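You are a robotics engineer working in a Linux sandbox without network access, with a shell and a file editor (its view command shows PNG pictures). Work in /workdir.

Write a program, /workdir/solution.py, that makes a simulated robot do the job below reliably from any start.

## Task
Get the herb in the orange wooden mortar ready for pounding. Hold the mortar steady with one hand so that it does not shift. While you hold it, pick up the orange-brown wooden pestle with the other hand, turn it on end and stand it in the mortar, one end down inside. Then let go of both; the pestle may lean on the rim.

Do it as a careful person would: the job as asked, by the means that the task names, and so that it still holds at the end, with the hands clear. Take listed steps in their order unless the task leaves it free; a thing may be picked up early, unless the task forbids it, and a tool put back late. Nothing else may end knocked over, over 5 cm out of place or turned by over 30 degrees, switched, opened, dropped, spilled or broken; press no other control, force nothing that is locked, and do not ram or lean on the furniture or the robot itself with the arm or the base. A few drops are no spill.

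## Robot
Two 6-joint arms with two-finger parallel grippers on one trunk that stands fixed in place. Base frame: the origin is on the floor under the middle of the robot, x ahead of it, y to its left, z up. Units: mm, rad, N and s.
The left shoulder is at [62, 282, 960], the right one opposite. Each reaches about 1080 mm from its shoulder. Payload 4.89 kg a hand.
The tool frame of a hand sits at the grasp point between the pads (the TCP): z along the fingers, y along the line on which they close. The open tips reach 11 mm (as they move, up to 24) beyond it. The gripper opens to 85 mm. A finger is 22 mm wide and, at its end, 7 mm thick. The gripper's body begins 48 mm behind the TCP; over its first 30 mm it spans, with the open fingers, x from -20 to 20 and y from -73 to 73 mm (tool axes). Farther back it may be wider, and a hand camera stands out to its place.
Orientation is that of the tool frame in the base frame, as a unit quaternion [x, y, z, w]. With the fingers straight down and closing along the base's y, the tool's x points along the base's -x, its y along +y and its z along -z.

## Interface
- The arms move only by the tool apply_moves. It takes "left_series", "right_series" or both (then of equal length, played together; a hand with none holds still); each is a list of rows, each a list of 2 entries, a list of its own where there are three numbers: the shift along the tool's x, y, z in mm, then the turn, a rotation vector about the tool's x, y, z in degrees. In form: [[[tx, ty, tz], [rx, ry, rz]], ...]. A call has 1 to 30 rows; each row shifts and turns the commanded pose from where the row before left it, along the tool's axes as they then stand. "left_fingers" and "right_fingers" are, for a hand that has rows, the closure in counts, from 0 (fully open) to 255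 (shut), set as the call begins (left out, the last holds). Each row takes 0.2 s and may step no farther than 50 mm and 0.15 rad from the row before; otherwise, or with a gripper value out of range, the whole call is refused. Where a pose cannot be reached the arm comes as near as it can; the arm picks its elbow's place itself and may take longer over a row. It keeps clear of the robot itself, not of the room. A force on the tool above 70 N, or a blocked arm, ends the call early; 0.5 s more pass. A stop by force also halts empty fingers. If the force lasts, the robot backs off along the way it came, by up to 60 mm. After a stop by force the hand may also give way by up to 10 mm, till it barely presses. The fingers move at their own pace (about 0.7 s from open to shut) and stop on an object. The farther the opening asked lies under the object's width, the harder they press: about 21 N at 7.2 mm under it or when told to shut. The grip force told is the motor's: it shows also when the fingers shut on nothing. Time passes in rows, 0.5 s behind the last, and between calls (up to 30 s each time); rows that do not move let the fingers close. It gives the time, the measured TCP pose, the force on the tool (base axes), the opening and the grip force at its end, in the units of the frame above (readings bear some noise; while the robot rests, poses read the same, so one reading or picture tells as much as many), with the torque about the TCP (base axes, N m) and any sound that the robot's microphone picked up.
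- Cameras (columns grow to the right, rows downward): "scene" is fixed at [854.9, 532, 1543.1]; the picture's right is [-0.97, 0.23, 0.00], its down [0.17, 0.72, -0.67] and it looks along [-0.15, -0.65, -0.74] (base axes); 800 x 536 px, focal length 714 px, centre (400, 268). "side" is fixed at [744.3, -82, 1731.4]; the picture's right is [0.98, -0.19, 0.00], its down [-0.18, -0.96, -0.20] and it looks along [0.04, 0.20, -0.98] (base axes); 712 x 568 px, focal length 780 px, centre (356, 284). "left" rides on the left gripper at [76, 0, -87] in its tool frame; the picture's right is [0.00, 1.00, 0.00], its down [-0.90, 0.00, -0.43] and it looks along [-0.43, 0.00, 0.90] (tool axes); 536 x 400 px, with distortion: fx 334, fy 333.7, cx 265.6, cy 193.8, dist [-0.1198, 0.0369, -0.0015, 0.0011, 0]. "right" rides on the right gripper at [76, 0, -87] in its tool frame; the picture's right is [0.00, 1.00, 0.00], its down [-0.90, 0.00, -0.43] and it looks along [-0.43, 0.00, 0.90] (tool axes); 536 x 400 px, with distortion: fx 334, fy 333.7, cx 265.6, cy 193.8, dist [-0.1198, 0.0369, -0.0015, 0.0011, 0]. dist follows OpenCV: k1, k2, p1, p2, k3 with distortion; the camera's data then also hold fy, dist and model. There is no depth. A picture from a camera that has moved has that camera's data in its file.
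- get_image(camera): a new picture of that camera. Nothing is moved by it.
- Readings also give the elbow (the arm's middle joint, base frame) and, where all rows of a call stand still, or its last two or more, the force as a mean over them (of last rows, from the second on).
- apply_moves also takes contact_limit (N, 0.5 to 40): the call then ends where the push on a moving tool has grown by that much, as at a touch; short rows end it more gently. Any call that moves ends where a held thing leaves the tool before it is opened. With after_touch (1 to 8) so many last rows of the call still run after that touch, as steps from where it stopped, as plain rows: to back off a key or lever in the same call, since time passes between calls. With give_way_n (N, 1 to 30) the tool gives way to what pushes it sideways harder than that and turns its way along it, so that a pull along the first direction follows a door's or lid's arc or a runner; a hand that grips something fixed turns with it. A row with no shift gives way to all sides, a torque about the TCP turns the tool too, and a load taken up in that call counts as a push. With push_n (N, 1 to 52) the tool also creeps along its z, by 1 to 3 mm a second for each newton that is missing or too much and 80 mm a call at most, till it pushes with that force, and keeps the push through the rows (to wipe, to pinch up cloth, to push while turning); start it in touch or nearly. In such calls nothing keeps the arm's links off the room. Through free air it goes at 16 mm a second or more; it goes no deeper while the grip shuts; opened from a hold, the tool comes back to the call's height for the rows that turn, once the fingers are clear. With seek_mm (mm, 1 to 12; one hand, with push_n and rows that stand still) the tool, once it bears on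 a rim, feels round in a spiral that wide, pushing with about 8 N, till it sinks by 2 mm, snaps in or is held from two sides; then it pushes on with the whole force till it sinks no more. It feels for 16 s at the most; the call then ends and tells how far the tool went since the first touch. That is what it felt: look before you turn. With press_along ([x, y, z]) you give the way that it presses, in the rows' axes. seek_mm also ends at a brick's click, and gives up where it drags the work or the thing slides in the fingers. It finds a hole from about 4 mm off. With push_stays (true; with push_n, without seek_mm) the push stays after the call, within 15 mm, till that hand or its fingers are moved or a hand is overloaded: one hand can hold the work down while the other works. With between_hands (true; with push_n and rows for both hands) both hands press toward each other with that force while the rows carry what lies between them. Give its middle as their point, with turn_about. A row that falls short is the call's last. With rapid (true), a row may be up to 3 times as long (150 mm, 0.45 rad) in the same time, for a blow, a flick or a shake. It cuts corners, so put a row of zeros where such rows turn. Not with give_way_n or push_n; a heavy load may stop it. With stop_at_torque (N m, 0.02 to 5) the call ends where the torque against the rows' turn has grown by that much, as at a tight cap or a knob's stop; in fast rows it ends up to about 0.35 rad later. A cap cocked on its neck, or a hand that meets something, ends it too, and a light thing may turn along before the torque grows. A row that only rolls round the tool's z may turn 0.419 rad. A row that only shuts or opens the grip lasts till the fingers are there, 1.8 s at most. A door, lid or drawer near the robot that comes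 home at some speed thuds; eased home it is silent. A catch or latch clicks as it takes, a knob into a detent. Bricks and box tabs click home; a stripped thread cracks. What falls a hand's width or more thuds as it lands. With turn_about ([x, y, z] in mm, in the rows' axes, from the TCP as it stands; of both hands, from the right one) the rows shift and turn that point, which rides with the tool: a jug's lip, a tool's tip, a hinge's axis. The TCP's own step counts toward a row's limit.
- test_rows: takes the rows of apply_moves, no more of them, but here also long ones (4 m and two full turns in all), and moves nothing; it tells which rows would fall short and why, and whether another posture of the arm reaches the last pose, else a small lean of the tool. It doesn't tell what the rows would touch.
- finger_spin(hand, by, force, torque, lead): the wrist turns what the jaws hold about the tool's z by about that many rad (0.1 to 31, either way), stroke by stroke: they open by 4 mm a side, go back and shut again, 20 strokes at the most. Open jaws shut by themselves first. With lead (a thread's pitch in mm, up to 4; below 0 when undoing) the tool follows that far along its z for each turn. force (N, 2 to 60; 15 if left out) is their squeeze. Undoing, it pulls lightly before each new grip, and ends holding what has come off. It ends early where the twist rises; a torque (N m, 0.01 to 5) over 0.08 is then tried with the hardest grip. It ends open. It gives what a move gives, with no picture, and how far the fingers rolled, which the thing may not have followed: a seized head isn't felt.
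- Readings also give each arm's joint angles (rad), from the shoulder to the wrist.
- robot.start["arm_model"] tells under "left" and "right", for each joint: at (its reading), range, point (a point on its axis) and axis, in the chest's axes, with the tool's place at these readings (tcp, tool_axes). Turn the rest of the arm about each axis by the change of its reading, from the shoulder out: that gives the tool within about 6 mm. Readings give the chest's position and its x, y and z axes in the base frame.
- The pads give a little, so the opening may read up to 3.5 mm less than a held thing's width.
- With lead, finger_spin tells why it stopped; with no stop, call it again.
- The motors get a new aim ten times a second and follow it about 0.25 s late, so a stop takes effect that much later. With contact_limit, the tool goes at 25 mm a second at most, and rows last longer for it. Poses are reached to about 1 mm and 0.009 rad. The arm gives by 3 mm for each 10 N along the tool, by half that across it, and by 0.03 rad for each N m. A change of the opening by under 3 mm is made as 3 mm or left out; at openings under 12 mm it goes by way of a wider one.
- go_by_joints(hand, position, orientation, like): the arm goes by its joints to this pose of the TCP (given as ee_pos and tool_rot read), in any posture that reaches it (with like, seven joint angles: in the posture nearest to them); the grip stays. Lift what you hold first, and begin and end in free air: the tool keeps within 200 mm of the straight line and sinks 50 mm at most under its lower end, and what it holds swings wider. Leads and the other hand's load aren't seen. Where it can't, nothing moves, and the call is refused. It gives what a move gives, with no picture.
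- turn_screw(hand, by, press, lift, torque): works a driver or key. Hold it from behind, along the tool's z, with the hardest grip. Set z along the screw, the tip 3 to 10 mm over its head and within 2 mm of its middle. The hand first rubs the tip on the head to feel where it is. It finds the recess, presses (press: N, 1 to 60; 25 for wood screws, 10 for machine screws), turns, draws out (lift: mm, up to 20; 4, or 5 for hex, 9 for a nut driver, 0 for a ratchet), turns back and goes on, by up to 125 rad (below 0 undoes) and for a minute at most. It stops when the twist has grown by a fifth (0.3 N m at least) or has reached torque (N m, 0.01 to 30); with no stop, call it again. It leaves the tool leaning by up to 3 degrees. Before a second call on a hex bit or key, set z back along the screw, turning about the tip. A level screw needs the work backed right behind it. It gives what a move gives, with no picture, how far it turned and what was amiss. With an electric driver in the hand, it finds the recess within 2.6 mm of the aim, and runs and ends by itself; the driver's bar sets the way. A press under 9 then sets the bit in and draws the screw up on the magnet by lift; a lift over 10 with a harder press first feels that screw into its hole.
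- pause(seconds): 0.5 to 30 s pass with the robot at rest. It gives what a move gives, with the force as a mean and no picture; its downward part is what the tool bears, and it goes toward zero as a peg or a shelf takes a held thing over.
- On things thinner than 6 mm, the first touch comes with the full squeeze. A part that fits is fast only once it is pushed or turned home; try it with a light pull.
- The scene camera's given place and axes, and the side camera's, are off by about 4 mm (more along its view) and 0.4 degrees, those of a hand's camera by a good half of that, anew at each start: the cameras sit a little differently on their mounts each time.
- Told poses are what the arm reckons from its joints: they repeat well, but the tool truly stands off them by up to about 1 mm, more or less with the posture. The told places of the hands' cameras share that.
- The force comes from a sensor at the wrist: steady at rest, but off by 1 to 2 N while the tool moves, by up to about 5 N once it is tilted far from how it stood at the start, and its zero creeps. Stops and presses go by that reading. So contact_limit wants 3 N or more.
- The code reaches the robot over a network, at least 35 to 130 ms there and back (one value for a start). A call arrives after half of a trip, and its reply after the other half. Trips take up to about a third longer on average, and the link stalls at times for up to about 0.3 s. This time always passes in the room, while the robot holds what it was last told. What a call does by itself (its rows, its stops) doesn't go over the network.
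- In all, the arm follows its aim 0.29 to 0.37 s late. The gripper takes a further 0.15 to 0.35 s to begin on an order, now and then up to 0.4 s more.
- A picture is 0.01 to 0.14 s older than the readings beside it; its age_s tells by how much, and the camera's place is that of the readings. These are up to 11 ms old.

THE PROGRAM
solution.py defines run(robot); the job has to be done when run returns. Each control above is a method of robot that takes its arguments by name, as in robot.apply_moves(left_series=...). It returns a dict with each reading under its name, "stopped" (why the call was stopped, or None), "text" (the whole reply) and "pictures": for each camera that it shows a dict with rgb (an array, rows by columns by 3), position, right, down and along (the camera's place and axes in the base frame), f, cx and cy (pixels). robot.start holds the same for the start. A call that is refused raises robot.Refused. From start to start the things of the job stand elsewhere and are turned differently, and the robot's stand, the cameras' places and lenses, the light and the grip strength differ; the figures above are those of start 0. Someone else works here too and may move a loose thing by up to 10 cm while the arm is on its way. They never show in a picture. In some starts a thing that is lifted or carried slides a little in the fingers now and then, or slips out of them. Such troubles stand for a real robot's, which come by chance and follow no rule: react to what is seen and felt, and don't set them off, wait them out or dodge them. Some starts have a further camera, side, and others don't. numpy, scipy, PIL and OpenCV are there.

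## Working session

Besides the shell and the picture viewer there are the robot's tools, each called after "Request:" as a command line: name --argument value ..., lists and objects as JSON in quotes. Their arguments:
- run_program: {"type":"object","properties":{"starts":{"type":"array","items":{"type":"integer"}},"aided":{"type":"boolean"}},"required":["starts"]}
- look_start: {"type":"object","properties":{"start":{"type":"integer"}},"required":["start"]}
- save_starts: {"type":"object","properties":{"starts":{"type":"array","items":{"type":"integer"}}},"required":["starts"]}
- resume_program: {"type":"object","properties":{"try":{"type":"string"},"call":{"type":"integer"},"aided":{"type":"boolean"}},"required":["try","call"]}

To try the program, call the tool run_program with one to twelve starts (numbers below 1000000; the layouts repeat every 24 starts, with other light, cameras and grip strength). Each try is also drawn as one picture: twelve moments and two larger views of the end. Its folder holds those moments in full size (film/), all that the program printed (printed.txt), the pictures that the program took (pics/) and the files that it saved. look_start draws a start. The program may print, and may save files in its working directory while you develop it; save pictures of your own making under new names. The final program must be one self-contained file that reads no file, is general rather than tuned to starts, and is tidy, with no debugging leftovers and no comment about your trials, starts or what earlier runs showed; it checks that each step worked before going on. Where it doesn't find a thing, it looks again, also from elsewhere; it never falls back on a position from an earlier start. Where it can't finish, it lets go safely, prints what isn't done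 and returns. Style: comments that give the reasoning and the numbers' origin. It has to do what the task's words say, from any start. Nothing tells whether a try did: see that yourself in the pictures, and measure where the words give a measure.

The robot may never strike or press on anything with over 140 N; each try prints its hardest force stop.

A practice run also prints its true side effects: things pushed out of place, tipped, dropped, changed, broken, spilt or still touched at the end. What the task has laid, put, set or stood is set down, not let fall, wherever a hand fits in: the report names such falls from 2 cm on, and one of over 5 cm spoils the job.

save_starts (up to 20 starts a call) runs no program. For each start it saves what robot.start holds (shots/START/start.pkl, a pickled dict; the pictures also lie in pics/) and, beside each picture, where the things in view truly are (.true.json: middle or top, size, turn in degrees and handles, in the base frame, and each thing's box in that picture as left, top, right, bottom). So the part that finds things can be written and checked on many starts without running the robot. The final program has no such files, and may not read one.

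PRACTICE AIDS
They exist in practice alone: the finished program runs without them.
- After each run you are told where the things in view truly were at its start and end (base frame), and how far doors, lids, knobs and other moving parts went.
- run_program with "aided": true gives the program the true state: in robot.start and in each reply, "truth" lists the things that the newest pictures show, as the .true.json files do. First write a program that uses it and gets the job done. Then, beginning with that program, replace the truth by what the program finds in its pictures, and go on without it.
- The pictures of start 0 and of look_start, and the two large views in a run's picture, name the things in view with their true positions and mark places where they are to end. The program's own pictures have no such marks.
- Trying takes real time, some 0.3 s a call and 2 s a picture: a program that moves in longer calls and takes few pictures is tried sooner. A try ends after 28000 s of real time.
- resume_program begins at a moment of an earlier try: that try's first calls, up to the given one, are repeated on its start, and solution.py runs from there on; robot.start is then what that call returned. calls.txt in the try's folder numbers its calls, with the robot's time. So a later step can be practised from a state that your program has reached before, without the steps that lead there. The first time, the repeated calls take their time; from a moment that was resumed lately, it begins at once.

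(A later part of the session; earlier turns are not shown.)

View /workdir/runs/021_start120/film.png

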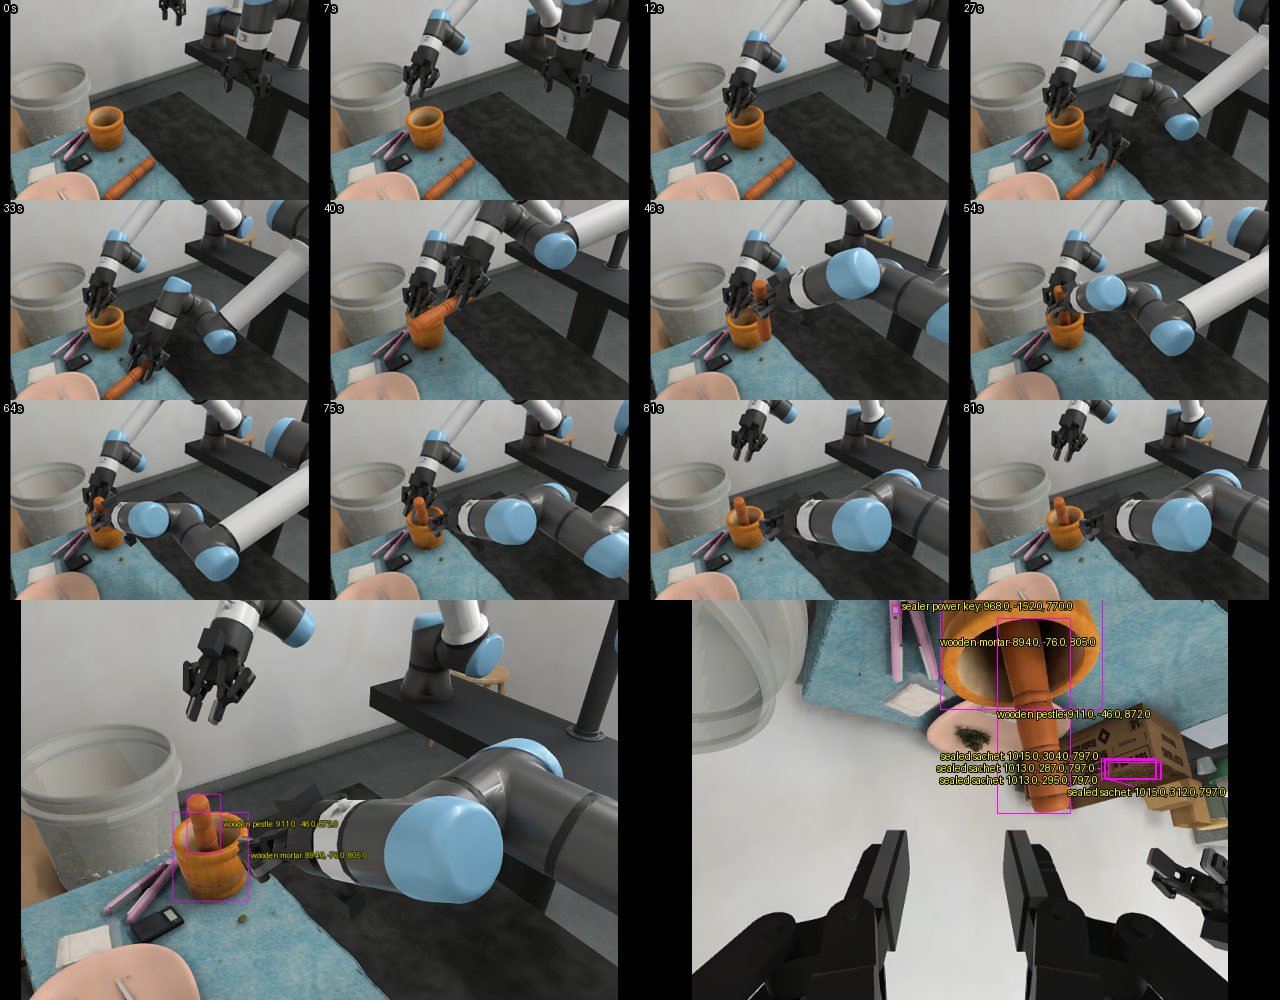

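View /workdir/runs/021_start113/film.png

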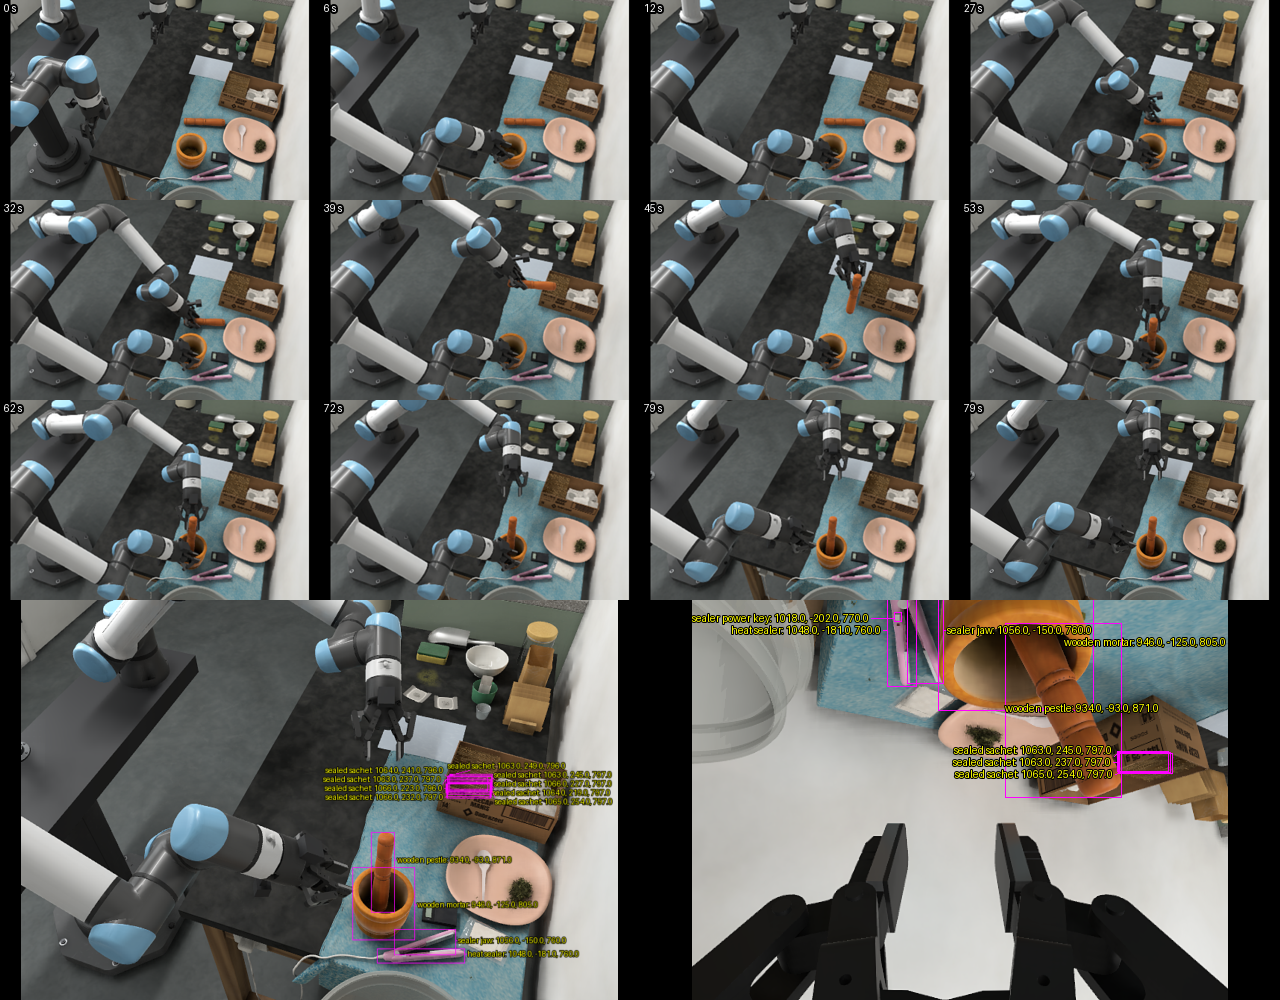

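Request:
run_program --starts '[124,125,126,127,128,129,130,131,132,133,134,135]'

```text
start 124: the program ran to its end; ended at 79 s after 41 calls; force stops 0; side effects: none; picture: runs/022_start124/film.png
truly, at the start (base frame, mm): wooden mortar middle [896.0, -124.0, 805.0], turned -90.0 degrees; wooden pestle middle [913.0, 77.0, 766.0], turned 16.0 degrees; mortar top [896.0, -124.0, 776.0], turned -90.0 degrees; sealer plug middle [625.0, -229.0, 654.0], turned 0.0 degrees; spare plastic liner sheet middle [865.0, 471.0, 749.0], its own corners [[755.0, 556.0, 749.0], [755.0, 386.0, 749.0], [975.0, 386.0, 750.0], [975.0, 556.0, 749.0]], 100% lying open; sealed sachet middle [1013.0, 237.0, 797.0], turned -94.0 degrees; sealed sachet middle [1013.0, 245.0, 797.0], turned -94.0 degrees; sealed sachet middle [1013.0, 249.0, 796.0], turned -94.0 degrees; sealed sachet middle [1014.0, 241.0, 796.0], turned -94.0 degrees; sealed sachet middle [1015.0, 262.0, 797.0], turned -94.0 degrees; sealed sachet middle [1014.0, 258.0, 796.0], turned -94.0 degrees; sealed sachet middle [1015.0, 254.0, 797.0], turned -94.0 degrees; sealed sachet middle [1014.0, 219.0, 797.0], turned -94.0 degrees; sealed sachet middle [1016.0, 270.0, 797.0], turned -94.0 degrees; sealed sachet middle [1016.0, 266.0, 797.0], turned -94.0 degrees; sealed sachet middle [1016.0, 232.0, 797.0], turned -94.0 degrees
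truly, at the end (base frame, mm): wooden mortar middle [896.0, -123.0, 805.0], turned -91.0 degrees; wooden pestle middle [912.0, -93.0, 872.0], turned -122.0 degrees; mortar top [896.0, -123.0, 776.0], turned -91.0 degrees; sealed sachet middle [1014.0, 219.0, 797.0], turned -94.0 degrees; sealed sachet middle [1016.0, 223.0, 796.0], turned -94.0 degrees; sealed sachet middle [1016.0, 227.0, 797.0], turned -94.0 degrees; sealed sachet middle [1016.0, 232.0, 797.0], turned -94.0 degrees; sealed sachet middle [1013.0, 237.0, 797.0], turned -94.0 degrees; sealer power key middle [968.0, -202.0, 770.0], slid to -0.0 (shut 0.0, open 2.0); sealed sachet middle [1014.0, 241.0, 796.0], turned -94.0 degrees; sealed sachet middle [1013.0, 245.0, 797.0], turned -94.0 degrees; sealed sachet middle [1013.0, 249.0, 796.0], turned -94.0 degrees; sealed sachet middle [1015.0, 254.0, 797.0], turned -94.0 degrees; sealed sachet middle [1014.0, 258.0, 796.0], turned -94.0 degrees; sealed sachet middle [1015.0, 262.0, 797.0], turned -94.0 degrees; sealed sachet middle [1016.0, 266.0, 797.0], turned -94.0 degrees
truly, parts that move: scale tare key slides from 0 (shut) to 1 (open) mm: -0 at the start, -0 to -0 on the way, -0 at the end; sealer jaw turns from 15 (shut) to 0 (open) degrees: 14.7 at the start, 14.7 to 14.7 on the way, 14.7 at the end; scale power key slides from 0 (shut) to 1 (open) mm: -0 at the start, -0 to -0 on the way, -0 at the end; sealer power key slides from 0 (shut) to 2 (open) mm: -0 at the start, -0 to -0 on the way, -0 at the end
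Done: the pestle stands in the mortar and both hands are clear.

start 125: the program ran to its end; ended at 80 s after 41 calls; force stops 0; side effects: none; picture: runs/022_start125/film.png
truly, at the start (base frame, mm): wooden mortar middle [946.0, -124.0, 805.0], turned -90.0 degrees; wooden pestle middle [963.0, 77.0, 766.0], turned 16.0 degrees; mortar top [946.0, -124.0, 776.0], turned -90.0 degrees; sealer plug middle [675.0, -229.0, 654.0], turned 0.0 degrees
truly, at the end (base frame, mm): wooden mortar middle [946.0, -124.0, 805.0], turned -90.0 degrees; wooden pestle middle [953.0, -91.0, 869.0], turned -99.0 degrees; mortar top [946.0, -124.0, 776.0], turned -90.0 degrees; sealer power key middle [1018.0, -202.0, 770.0], slid to -0.0 (shut 0.0, open 2.0); heat sealer middle [1048.0, -181.0, 760.0], turned 24.0 degrees; sealer jaw middle [1056.0, -150.0, 760.0], turned to 14.7 degrees (shut 15.0, open 0.0); scale tare key middle [1047.0, -101.0, 762.0], slid to -0.0 (shut 0.0, open 1.0); sealed sachet middle [1065.0, 215.0, 796.0], turned -94.0 degrees; sealed sachet middle [1064.0, 219.0, 797.0], turned -94.0 degrees; scale power key middle [1042.0, -65.0, 762.0], slid to -0.0 (shut 0.0, open 1.0); sealed sachet middle [1066.0, 223.0, 796.0], turned -94.0 degrees; sealed sachet middle [1066.0, 227.0, 797.0], turned -94.0 degrees; sealed sachet middle [1063.0, 237.0, 797.0], turned -94.0 degrees; sealed sachet middle [1066.0, 232.0, 797.0], turned -94.0 degrees; sealed sachet middle [1064.0, 241.0, 796.0], turned -94.0 degrees; sealed sachet middle [1063.0, 245.0, 797.0], turned -94.0 degrees
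truly, parts that move: sealer power key slides from 0 (shut) to 2 (open) mm: -0 at the start, -0 to -0 on the way, -0 at the end; scale tare key slides from 0 (shut) to 1 (open) mm: -0 at the start, -0 to -0 on the way, -0 at the end; sealer jaw turns from 15 (shut) to 0 (open) degrees: 14.7 at the start, 14.7 to 14.7 on the way, 14.7 at the end; scale power key slides from 0 (shut) to 1 (open) mm: -0 at the start, -0 to -0 on the way, -0 at the end
Done: the pestle stands in the mortar and both hands are clear.

start 126: the program ran to its end; ended at 83 s after 41 calls; force stops 0; side effects: none; picture: runs/022_start126/film.png
truly, at the start (base frame, mm): wooden mortar middle [896.0, -74.0, 805.0], turned -90.0 degrees; wooden pestle middle [913.0, 127.0, 766.0], turned 16.0 degrees; mortar top [896.0, -74.0, 776.0], turned -90.0 degrees; sealer plug middle [625.0, -179.0, 654.0], turned 0.0 degrees; sealer power key middle [968.0, -152.0, 770.0], slid to -0.0 (shut 0.0, open 2.0)
truly, at the end (base frame, mm): wooden mortar middle [894.0, -76.0, 805.0], turned -88.0 degrees; wooden pestle middle [913.0, -47.0, 872.0], turned -122.0 degrees; mortar top [894.0, -76.0, 776.0], turned -88.0 degrees; sealed sachet middle [1015.0, 265.0, 796.0], turned -94.0 degrees; sealed sachet middle [1014.0, 269.0, 797.0], turned -94.0 degrees; sealer power key middle [968.0, -152.0, 770.0], slid to -0.0 (shut 0.0, open 2.0); sealed sachet middle [1016.0, 273.0, 796.0], turned -94.0 degrees; sealed sachet middle [1016.0, 277.0, 797.0], turned -94.0 degrees; sealed sachet middle [1016.0, 282.0, 797.0], turned -94.0 degrees; sealed sachet middle [1013.0, 287.0, 797.0], turned -94.0 degrees; sealed sachet middle [1014.0, 291.0, 796.0], turned -94.0 degrees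; sealed sachet middle [1013.0, 295.0, 797.0], turned -94.0 degrees; sealed sachet middle [1013.0, 299.0, 796.0], turned -94.0 degrees; sealed sachet middle [1015.0, 304.0, 797.0], turned -94.0 degrees; sealed sachet middle [1014.0, 308.0, 796.0], turned -94.0 degrees; sealed sachet middle [1015.0, 312.0, 797.0], turned -94.0 degrees
truly, parts that move: sealer power key slides from 0 (shut) to 2 (open) mm: -0 at the start, -0 to -0 on the way, -0 at the end; scale tare key slides from 0 (shut) to 1 (open) mm: -0 at the start, -0 to -0 on the way, -0 at the end; sealer jaw turns from 15 (shut) to 0 (open) degrees: 14.7 at the start, 14.7 to 14.7 on the way, 14.7 at the end; scale power key slides from 0 (shut) to 1 (open) mm: -0 at the start, -0 to -0 on the way, -0 at the end
Done: the pestle stands in the mortar and both hands are clear.

start 127: the program ran to its end; ended at 81 s after 41 calls; force stops 0; side effects: none; picture: runs/022_start127/film.png
truly, at the start (base frame, mm): wooden mortar middle [896.0, -124.0, 805.0], turned -90.0 degrees; wooden pestle middle [913.0, 77.0, 766.0], turned 16.0 degrees; mortar top [896.0, -124.0, 776.0], turned -90.0 degrees; sealer plug middle [625.0, -229.0, 654.0], turned 0.0 degrees
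truly, at the end (base frame, mm): wooden mortar middle [895.0, -124.0, 805.0], turned -90.0 degrees; wooden pestle middle [913.0, -94.0, 871.0], turned -118.0 degrees; mortar top [895.0, -124.0, 776.0], turned -90.0 degrees; sealer power key middle [968.0, -202.0, 770.0], slid to -0.0 (shut 0.0, open 2.0); sealed sachet middle [1016.0, 223.0, 796.0], turned -94.0 degrees; sealed sachet middle [1016.0, 227.0, 797.0], turned -94.0 degrees; sealed sachet middle [1016.0, 232.0, 797.0], turned -94.0 degrees; sealed sachet middle [1013.0, 237.0, 797.0], turned -94.0 degrees; sealed sachet middle [1013.0, 245.0, 797.0], turned -94.0 degrees; sealed sachet middle [1013.0, 249.0, 796.0], turned -94.0 degrees; sealed sachet middle [1015.0, 254.0, 797.0], turned -94.0 degrees; sealed sachet middle [1015.0, 262.0, 797.0], turned -94.0 degrees; sealed sachet middle [1016.0, 266.0, 797.0], turned -94.0 degrees; sealed sachet middle [1016.0, 270.0, 797.0], turned -94.0 degrees; sealed sachet middle [1016.0, 280.0, 797.0], turned -94.0 degrees; heat sealer middle [998.0, -181.0, 760.0], turned 24.0 degrees
truly, parts that move: sealer power key slides from 0 (shut) to 2 (open) mm: -0 at the start, -0 to -0 on the way, -0 at the end; scale tare key slides from 0 (shut) to 1 (open) mm: -0 at the start, -0 to -0 on the way, -0 at the end; sealer jaw turns from 15 (shut) to 0 (open) degrees: 14.7 at the start, 14.7 to 14.7 on the way, 14.7 at the end; scale power key slides from 0 (shut) to 1 (open) mm: -0 at the start, -0 to -0 on the way, -0 at the end
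Done: the pestle stands in the mortar and both hands are clear.

start 128: the program ran to its end; ended at 81 s after 41 calls; force stops 0; side effects: none; picture: runs/022_start128/film.png
truly, at the start (base frame, mm): wooden mortar middle [946.0, -124.0, 805.0], turned -90.0 degrees; wooden pestle middle [963.0, 77.0, 766.0], turned 16.0 degrees; mortar top [946.0, -124.0, 776.0], turned -90.0 degrees
truly, at the end (base frame, mm): wooden mortar middle [947.0, -125.0, 805.0], turned -91.0 degrees; wooden pestle middle [964.0, -95.0, 872.0], turned -120.0 degrees; mortar top [947.0, -125.0, 776.0], turned -91.0 degrees; sealer power key middle [1018.0, -202.0, 770.0], slid to -0.0 (shut 0.0, open 2.0); heat sealer middle [1048.0, -181.0, 760.0], turned 24.0 degrees; sealer jaw middle [1056.0, -150.0, 760.0], turned to 14.7 degrees (shut 15.0, open 0.0); sealed sachet middle [1065.0, 215.0, 796.0], turned -94.0 degrees; sealed sachet middle [1064.0, 219.0, 797.0], turned -94.0 degrees; sealed sachet middle [1066.0, 223.0, 796.0], turned -94.0 degrees; scale tare key middle [1047.0, -101.0, 762.0], slid to -0.0 (shut 0.0, open 1.0); sealed sachet middle [1066.0, 227.0, 797.0], turned -94.0 degrees; sealed sachet middle [1063.0, 237.0, 797.0], turned -94.0 degrees; sealed sachet middle [1066.0, 232.0, 797.0], turned -94.0 degrees; scale power key middle [1042.0, -65.0, 762.0], slid to -0.0 (shut 0.0, open 1.0); sealed sachet middle [1064.0, 241.0, 796.0], turned -94.0 degrees; sealed sachet middle [1063.0, 245.0, 797.0], turned -94.0 degrees
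truly, parts that move: scale tare key slides from 0 (shut) to 1 (open) mm: -0 at the start, -0 to -0 on the way, -0 at the end; sealer jaw turns from 15 (shut) to 0 (open) degrees: 14.7 at the start, 14.7 to 14.7 on the way, 14.7 at the end; scale power key slides from 0 (shut) to 1 (open) mm: -0 at the start, -0 to -0 on the way, -0 at the end; sealer power key slides from 0 (shut) to 2 (open) mm: -0 at the start, -0 to -0 on the way, -0 at the end
Done: the pestle stands in the mortar and both hands are clear.

start 129: the program ran to its end; ended at 80 s after 43 calls; force stops 0; side effects: none; picture: runs/022_start129/film.png
truly, at the start (base frame, mm): wooden mortar middle [896.0, -74.0, 805.0], turned -90.0 degrees; wooden pestle middle [913.0, 127.0, 766.0], turned 16.0 degrees; mortar top [896.0, -74.0, 776.0], turned -90.0 degrees; leaf bucket middle [993.0, -390.0, 758.0], turned -90.0 degrees; sealer plug middle [625.0, -179.0, 654.0], turned 0.0 degrees; sealer power key middle [968.0, -152.0, 770.0], slid to -0.0 (shut 0.0, open 2.0)
truly, at the end (base frame, mm): wooden mortar middle [895.0, -75.0, 805.0], turned -89.0 degrees; wooden pestle middle [900.0, -41.0, 871.0], turned -96.0 degrees; mortar top [895.0, -75.0, 776.0], turned -89.0 degrees; sealer power key middle [968.0, -152.0, 770.0], slid to -0.0 (shut 0.0, open 2.0); sealed sachet middle [1015.0, 265.0, 796.0], turned -94.0 degrees; sealed sachet middle [1014.0, 269.0, 797.0], turned -94.0 degrees; sealed sachet middle [1016.0, 273.0, 796.0], turned -94.0 degrees; heat sealer middle [998.0, -131.0, 760.0], turned 24.0 degrees; sealed sachet middle [1016.0, 277.0, 797.0], turned -94.0 degrees; sealed sachet middle [1013.0, 287.0, 797.0], turned -94.0 degrees;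 sealed sachet middle [1016.0, 282.0, 797.0], turned -94.0 degrees; sealed sachet middle [1014.0, 291.0, 796.0], turned -94.0 degrees; sealed sachet middle [1013.0, 295.0, 797.0], turned -94.0 degrees; sealed sachet middle [1013.0, 299.0, 796.0], turned -94.0 degrees; sealer jaw middle [1006.0, -100.0, 760.0], turned to 14.7 degrees (shut 15.0, open 0.0); sealed sachet middle [1015.0, 304.0, 797.0], turned -94.0 degrees
truly, parts that move: sealer power key slides from 0 (shut) to 2 (open) mm: -0 at the start, -0 to -0 on the way, -0 at the end; scale tare key slides from 0 (shut) to 1 (open) mm: -0 at the start, -0 to -0 on the way, -0 at the end; sealer jaw turns from 15 (shut) to 0 (open) degrees: 14.7 at the start, 14.7 to 14.7 on the way, 14.7 at the end; scale power key slides from 0 (shut) to 1 (open) mm: -0 at the start, -0 to -0 on the way, -0 at the end
The pestle's end is seen 10 mm off; the hand allows for it.
The pestle's end is seen 11 mm off; the hand allows for it.
Done: the pestle stands in the mortar and both hands are clear.

start 130: the program ran to its end; ended at 83 s after 43 calls; force stops 0; side effects: none; picture: runs/022_start130/film.png
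truly, at the start (base frame, mm): wooden mortar middle [896.0, -124.0, 805.0], turned -90.0 degrees; wooden pestle middle [913.0, 77.0, 766.0], turned 16.0 degrees; mortar top [896.0, -124.0, 776.0], turned -90.0 degrees; sealer power key middle [968.0, -202.0, 770.0], slid to -0.0 (shut 0.0, open 2.0); sealer plug middle [625.0, -229.0, 654.0], turned 0.0 degrees; leaf bucket middle [993.0, -440.0, 758.0], turned -90.0 degrees; heat sealer middle [998.0, -181.0, 760.0], turned 24.0 degrees; sealer jaw middle [1006.0, -150.0, 760.0], turned to 14.7 degrees (shut 15.0, open 0.0); scale tare key middle [997.0, -101.0, 762.0], slid to -0.0 (shut 0.0, open 1.0); scale power key middle [992.0, -65.0, 762.0], slid to -0.0 (shut 0.0, open 1.0)
truly, at the end (base frame, mm): wooden mortar middle [896.0, -124.0, 805.0], turned -90.0 degrees; wooden pestle middle [901.0, -91.0, 870.0], turned -96.0 degrees; mortar top [896.0, -124.0, 776.0], turned -90.0 degrees; sealer power key middle [968.0, -202.0, 770.0], slid to -0.0 (shut 0.0, open 2.0); sealed sachet middle [1015.0, 215.0, 796.0], turned -94.0 degrees; sealed sachet middle [1014.0, 219.0, 797.0], turned -94.0 degrees; sealed sachet middle [1016.0, 223.0, 796.0], turned -94.0 degrees; sealed sachet middle [1016.0, 227.0, 797.0], turned -94.0 degrees; sealed sachet middle [1013.0, 237.0, 797.0], turned -94.0 degrees; heat sealer middle [998.0, -181.0, 760.0], turned 24.0 degrees; sealed sachet middle [1016.0, 232.0, 797.0], turned -94.0 degrees; sealed sachet middle [1014.0, 241.0, 796.0], turned -94.0 degrees; sealed sachet middle [1013.0, 245.0, 797.0], turned -94.0 degrees; sealed sachet middle [1013.0, 249.0, 796.0], turned -94.0 degrees; sealer jaw middle [1006.0, -150.0, 760.0], turned to 14.7 degrees (shut 15.0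, open 0.0); sealed sachet middle [1015.0, 254.0, 797.0], turned -94.0 degrees
truly, parts that move: sealer power key slides from 0 (shut) to 2 (open) mm: -0 at the start, -0 to -0 on the way, -0 at the end; sealer jaw turns from 15 (shut) to 0 (open) degrees: 14.7 at the start, 14.7 to 14.7 on the way, 14.7 at the end; scale tare key slides from 0 (shut) to 1 (open) mm: -0 at the start, -0 to -0 on the way, -0 at the end; scale power key slides from 0 (shut) to 1 (open) mm: -0 at the start, -0 to -0 on the way, -0 at the end
The pestle's end is seen 19 mm off; the hand allows for it.
The pestle's end is seen 11 mm off; the hand allows for it.
Done: the pestle stands in the mortar and both hands are clear.

start 131: the program ran to its end; ended at 80 s after 41 calls; force stops 0; side effects: none; picture: runs/022_start131/film.png
truly, at the start (base frame, mm): wooden mortar middle [946.0, -124.0, 805.0], turned -90.0 degrees; wooden pestle middle [963.0, 77.0, 766.0], turned 16.0 degrees; mortar top [946.0, -124.0, 776.0], turned -90.0 degrees; sealer plug middle [675.0, -229.0, 654.0], turned 0.0 degrees
truly, at the end (base frame, mm): wooden mortar middle [947.0, -125.0, 805.0], turned -90.0 degrees; wooden pestle middle [964.0, -96.0, 872.0], turned -122.0 degrees; mortar top [947.0, -125.0, 776.0], turned -90.0 degrees; sealer power key middle [1018.0, -202.0, 770.0], slid to -0.0 (shut 0.0, open 2.0); heat sealer middle [1048.0, -181.0, 760.0], turned 24.0 degrees; sealer jaw middle [1056.0, -150.0, 760.0], turned to 14.7 degrees (shut 15.0, open 0.0); sealed sachet middle [1065.0, 215.0, 796.0], turned -94.0 degrees; sealed sachet middle [1064.0, 219.0, 797.0], turned -94.0 degrees; sealed sachet middle [1066.0, 223.0, 796.0], turned -94.0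 degrees; sealed sachet middle [1066.0, 227.0, 797.0], turned -94.0 degrees; scale tare key middle [1047.0, -101.0, 762.0], slid to -0.0 (shut 0.0, open 1.0); sealed sachet middle [1063.0, 237.0, 797.0], turned -94.0 degrees; sealed sachet middle [1066.0, 232.0, 797.0], turned -94.0 degrees; scale power key middle [1042.0, -65.0, 762.0], slid to -0.0 (shut 0.0, open 1.0); sealed sachet middle [1064.0, 241.0, 796.0], turned -94.0 degrees; sealed sachet middle [1063.0, 245.0, 797.0], turned -94.0 degrees
truly, parts that move: scale tare key slides from 0 (shut) to 1 (open) mm: -0 at the start, -0 to -0 on the way, -0 at the end; sealer jaw turns from 15 (shut) to 0 (open) degrees: 14.7 at the start, 14.7 to 14.7 on the way, 14.7 at the end; scale power key slides from 0 (shut) to 1 (open) mm: -0 at the start, -0 to -0 on the way, -0 at the end; sealer power key slides from 0 (shut) to 2 (open) mm: -0 at the start, -0 to -0 on the way, -0 at the end
Done: the pestle stands in the mortar and both hands are clear.

start 132: the program ran to its end; ended at 80 s after 41 calls; force stops 0; side effects: none; picture: runs/022_start132/film.png
truly, at the start (base frame, mm): wooden mortar middle [896.0, -74.0, 805.0], turned -90.0 degrees; wooden pestle middle [913.0, 127.0, 766.0], turned 16.0 degrees; mortar top [896.0, -74.0, 776.0], turned -90.0 degrees; sealer plug middle [625.0, -179.0, 654.0], turned 0.0 degrees
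truly, at the end (base frame, mm): wooden mortar middle [896.0, -74.0, 805.0], turned -90.0 degrees; wooden pestle middle [904.0, -41.0, 872.0], turned -107.0 degrees; mortar top [896.0, -74.0, 776.0], turned -90.0 degrees; sealer power key middle [968.0, -152.0, 770.0], slid to -0.0 (shut 0.0, open 2.0); sealed sachet middle [1015.0, 265.0, 796.0], turned -94.0 degrees; sealed sachet middle [1014.0, 269.0, 797.0], turned -94.0 degrees; sealed sachet middle [1016.0, 273.0, 796.0], turned -94.0 degrees; sealed sachet middle [1016.0, 277.0, 797.0], turned -94.0 degrees; sealed sachet middle [1013.0, 287.0, 797.0], turned -94.0 degrees; sealed sachet middle [1016.0, 282.0, 797.0], turned -94.0 degrees; sealed sachet middle [1014.0, 291.0, 796.0], turned -94.0 degrees; sealed sachet middle [1013.0, 295.0, 797.0], turned -94.0 degrees; sealed sachet middle [1013.0, 299.0, 796.0], turned -94.0 degrees; sealed sachet middle [1015.0, 304.0, 797.0], turned -94.0 degrees; sealed sachet middle [1014.0, 308.0, 796.0], turned -94.0 degrees; sealed sachet middle [1015.0, 312.0, 797.0], turned -94.0 degrees
truly, parts that move: scale tare key slides from 0 (shut) to 1 (open) mm: -0 at the start, -0 to -0 on the way, -0 at the end; sealer jaw turns from 15 (shut) to 0 (open) degrees: 14.7 at the start, 14.7 to 14.7 on the way, 14.7 at the end; scale power key slides from 0 (shut) to 1 (open) mm: -0 at the start, -0 to -0 on the way, -0 at the end; sealer power key slides from 0 (shut) to 2 (open) mm: -0 at the start, -0 to -0 on the way, -0 at the end
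Done: the pestle stands in the mortar and both hands are clear.

start 133: the program ran to its end; ended at 83 s after 41 calls; force stops 0; side effects: none; picture: runs/022_start133/film.png
truly, at the start (base frame, mm): wooden mortar middle [896.0, -124.0, 805.0], turned -90.0 degrees; wooden pestle middle [913.0, 77.0, 766.0], turned 16.0 degrees; mortar top [896.0, -124.0, 776.0], turned -90.0 degrees; sealer plug middle [625.0, -229.0, 654.0], turned 0.0 degrees; sealer power key middle [968.0, -202.0, 770.0], slid to -0.0 (shut 0.0, open 2.0)
truly, at the end (base frame, mm): wooden mortar middle [896.0, -124.0, 805.0], turned -90.0 degrees; wooden pestle middle [900.0, -90.0, 871.0], turned -100.0 degrees; mortar top [896.0, -124.0, 776.0], turned -90.0 degrees; sealer power key middle [968.0, -202.0, 770.0], slid to -0.0 (shut 0.0, open 2.0); sealed sachet middle [1015.0, 215.0, 796.0], turned -94.0 degrees; sealed sachet middle [1014.0, 219.0, 797.0], turned -94.0 degrees; sealed sachet middle [1016.0, 223.0, 796.0], turned -94.0 degrees; sealed sachet middle [1016.0, 227.0, 797.0], turned -94.0 degrees; sealed sachet middle [1013.0, 237.0, 797.0], turned -94.0 degrees; sealed sachet middle [1016.0, 232.0, 797.0], turned -94.0 degrees; sealed sachet middle [1014.0, 241.0, 796.0], turned -94.0 degrees; sealed sachet middle [1013.0, 245.0, 797.0], turned -94.0 degrees; heat sealer middle [998.0, -181.0, 760.0], turned 24.0 degrees; sealed sachet middle [1013.0, 249.0, 796.0], turned -94.0 degrees; sealed sachet middle [1015.0, 254.0, 797.0], turned -94.0 degrees; sealed sachet middle [1014.0, 258.0, 796.0], turned -94.0 degrees
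truly, parts that move: sealer power key slides from 0 (shut) to 2 (open) mm: -0 at the start, -0 to -0 on the way, -0 at the end; scale tare key slides from 0 (shut) to 1 (open) mm: -0 at the start, -0 to -0 on the way, -0 at the end; sealer jaw turns from 15 (shut) to 0 (open) degrees: 14.7 at the start, 14.7 to 14.7 on the way, 14.7 at the end; scale power key slides from 0 (shut) to 1 (open) mm: -0 at the start, -0 to -0 on the way, -0 at the end
The pestle's end is seen 11 mm off; the hand allows for it.
Done: the pestle stands in the mortar and both hands are clear.

start 134: the program ran to its end; ended at 81 s after 41 calls; force stops 0; side effects: none; picture: runs/022_start134/film.png
truly, at the start (base frame, mm): wooden mortar middle [946.0, -124.0, 805.0], turned -90.0 degrees; wooden pestle middle [963.0, 77.0, 766.0], turned 16.0 degrees; mortar top [946.0, -124.0, 776.0], turned -90.0 degrees; sealer plug middle [675.0, -229.0, 654.0], turned 0.0 degrees
truly, at the end (base frame, mm): wooden mortar middle [947.0, -124.0, 805.0], turned -91.0 degrees; wooden pestle middle [965.0, -94.0, 872.0], turned -125.0 degrees; mortar top [947.0, -124.0, 776.0], turned -91.0 degrees; sealer power key middle [1018.0, -202.0, 770.0], slid to -0.0 (shut 0.0, open 2.0); heat sealer middle [1048.0, -181.0, 760.0], turned 24.0 degrees; sealer jaw middle [1056.0, -150.0, 760.0], turned to 14.7 degrees (shut 15.0, open 0.0); sealed sachet middle [1065.0, 215.0, 796.0], turned -94.0 degrees; sealed sachet middle [1064.0, 219.0, 797.0], turned -94.0 degrees; scale tare key middle [1047.0, -101.0, 762.0], slid to -0.0 (shut 0.0, open 1.0); sealed sachet middle [1066.0, 223.0, 796.0], turned -94.0 degrees; sealed sachet middle [1066.0, 227.0, 797.0],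 turned -94.0 degrees; sealed sachet middle [1063.0, 237.0, 797.0], turned -94.0 degrees; sealed sachet middle [1066.0, 232.0, 797.0], turned -94.0 degrees; scale power key middle [1042.0, -65.0, 762.0], slid to -0.0 (shut 0.0, open 1.0); sealed sachet middle [1064.0, 241.0, 796.0], turned -94.0 degrees; sealed sachet middle [1063.0, 245.0, 797.0], turned -94.0 degrees
truly, parts that move: sealer power key slides from 0 (shut) to 2 (open) mm: -0 at the start, -0 to -0 on the way, -0 at the end; scale tare key slides from 0 (shut) to 1 (open) mm: -0 at the start, -0 to -0 on the way, -0 at the end; sealer jaw turns from 15 (shut) to 0 (open) degrees: 14.7 at the start, 14.7 to 14.7 on the way, 14.7 at the end; scale power key slides from 0 (shut) to 1 (open) mm: -0 at the start, -0 to -0 on the way, -0 at the end
Done: the pestle stands in the mortar and both hands are clear.

start 135: the program ran to its end; ended at 79 s after 41 calls; force stops 0; side effects: none; picture: runs/022_start135/film.png
truly, at the start (base frame, mm): wooden mortar middle [946.0, -124.0, 805.0], turned -90.0 degrees; wooden pestle middle [963.0, 77.0, 766.0], turned 16.0 degrees; mortar top [946.0, -124.0, 776.0], turned -90.0 degrees; sealer plug middle [675.0, -229.0, 654.0], turned 0.0 degrees
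truly, at the end (base frame, mm): wooden mortar middle [946.0, -125.0, 805.0], turned -90.0 degrees; wooden pestle middle [963.0, -95.0, 872.0], turned -122.0 degrees; mortar top [946.0, -125.0, 776.0], turned -90.0 degrees; sealer power key middle [1018.0, -202.0, 770.0], slid to -0.0 (shut 0.0, open 2.0); heat sealer middle [1048.0, -181.0, 760.0], turned 24.0 degrees; sealer jaw middle [1056.0, -150.0, 760.0], turned to 14.7 degrees (shut 15.0, open 0.0); sealed sachet middle [1065.0, 215.0, 796.0], turned -94.0 degrees; sealed sachet middle [1064.0, 219.0, 797.0], turned -94.0 degrees; sealed sachet middle [1066.0, 223.0, 796.0], turned -94.0 degrees; scale tare key middle [1047.0, -101.0, 762.0], slid to -0.0 (shut 0.0, open 1.0); sealed sachet middle [1066.0, 227.0, 797.0], turned -94.0 degrees; sealed sachet middle [1063.0, 237.0, 797.0], turned -94.0 degrees; sealed sachet middle [1066.0, 232.0, 797.0], turned -94.0 degrees; scale power key middle [1042.0, -65.0, 762.0], slid to -0.0 (shut 0.0, open 1.0); sealed sachet middle [1064.0, 241.0, 796.0], turned -94.0 degrees; sealed sachet middle [1063.0, 245.0, 797.0], turned -94.0 degrees
truly, parts that move: sealer power key slides from 0 (shut) to 2 (open) mm: -0 at the start, -0 to -0 on the way, -0 at the end; scale tare key slides from 0 (shut) to 1 (open) mm: -0 at the start, -0 to -0 on the way, -0 at the end; sealer jaw turns from 15 (shut) to 0 (open) degrees: 14.7 at the start, 14.7 to 14.7 on the way, 14.7 at the end; scale power key slides from 0 (shut) to 1 (open) mm: -0 at the start, -0 to -0 on the way, -0 at the end
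Done: the pestle stands in the mortar and both hands are clear.
```

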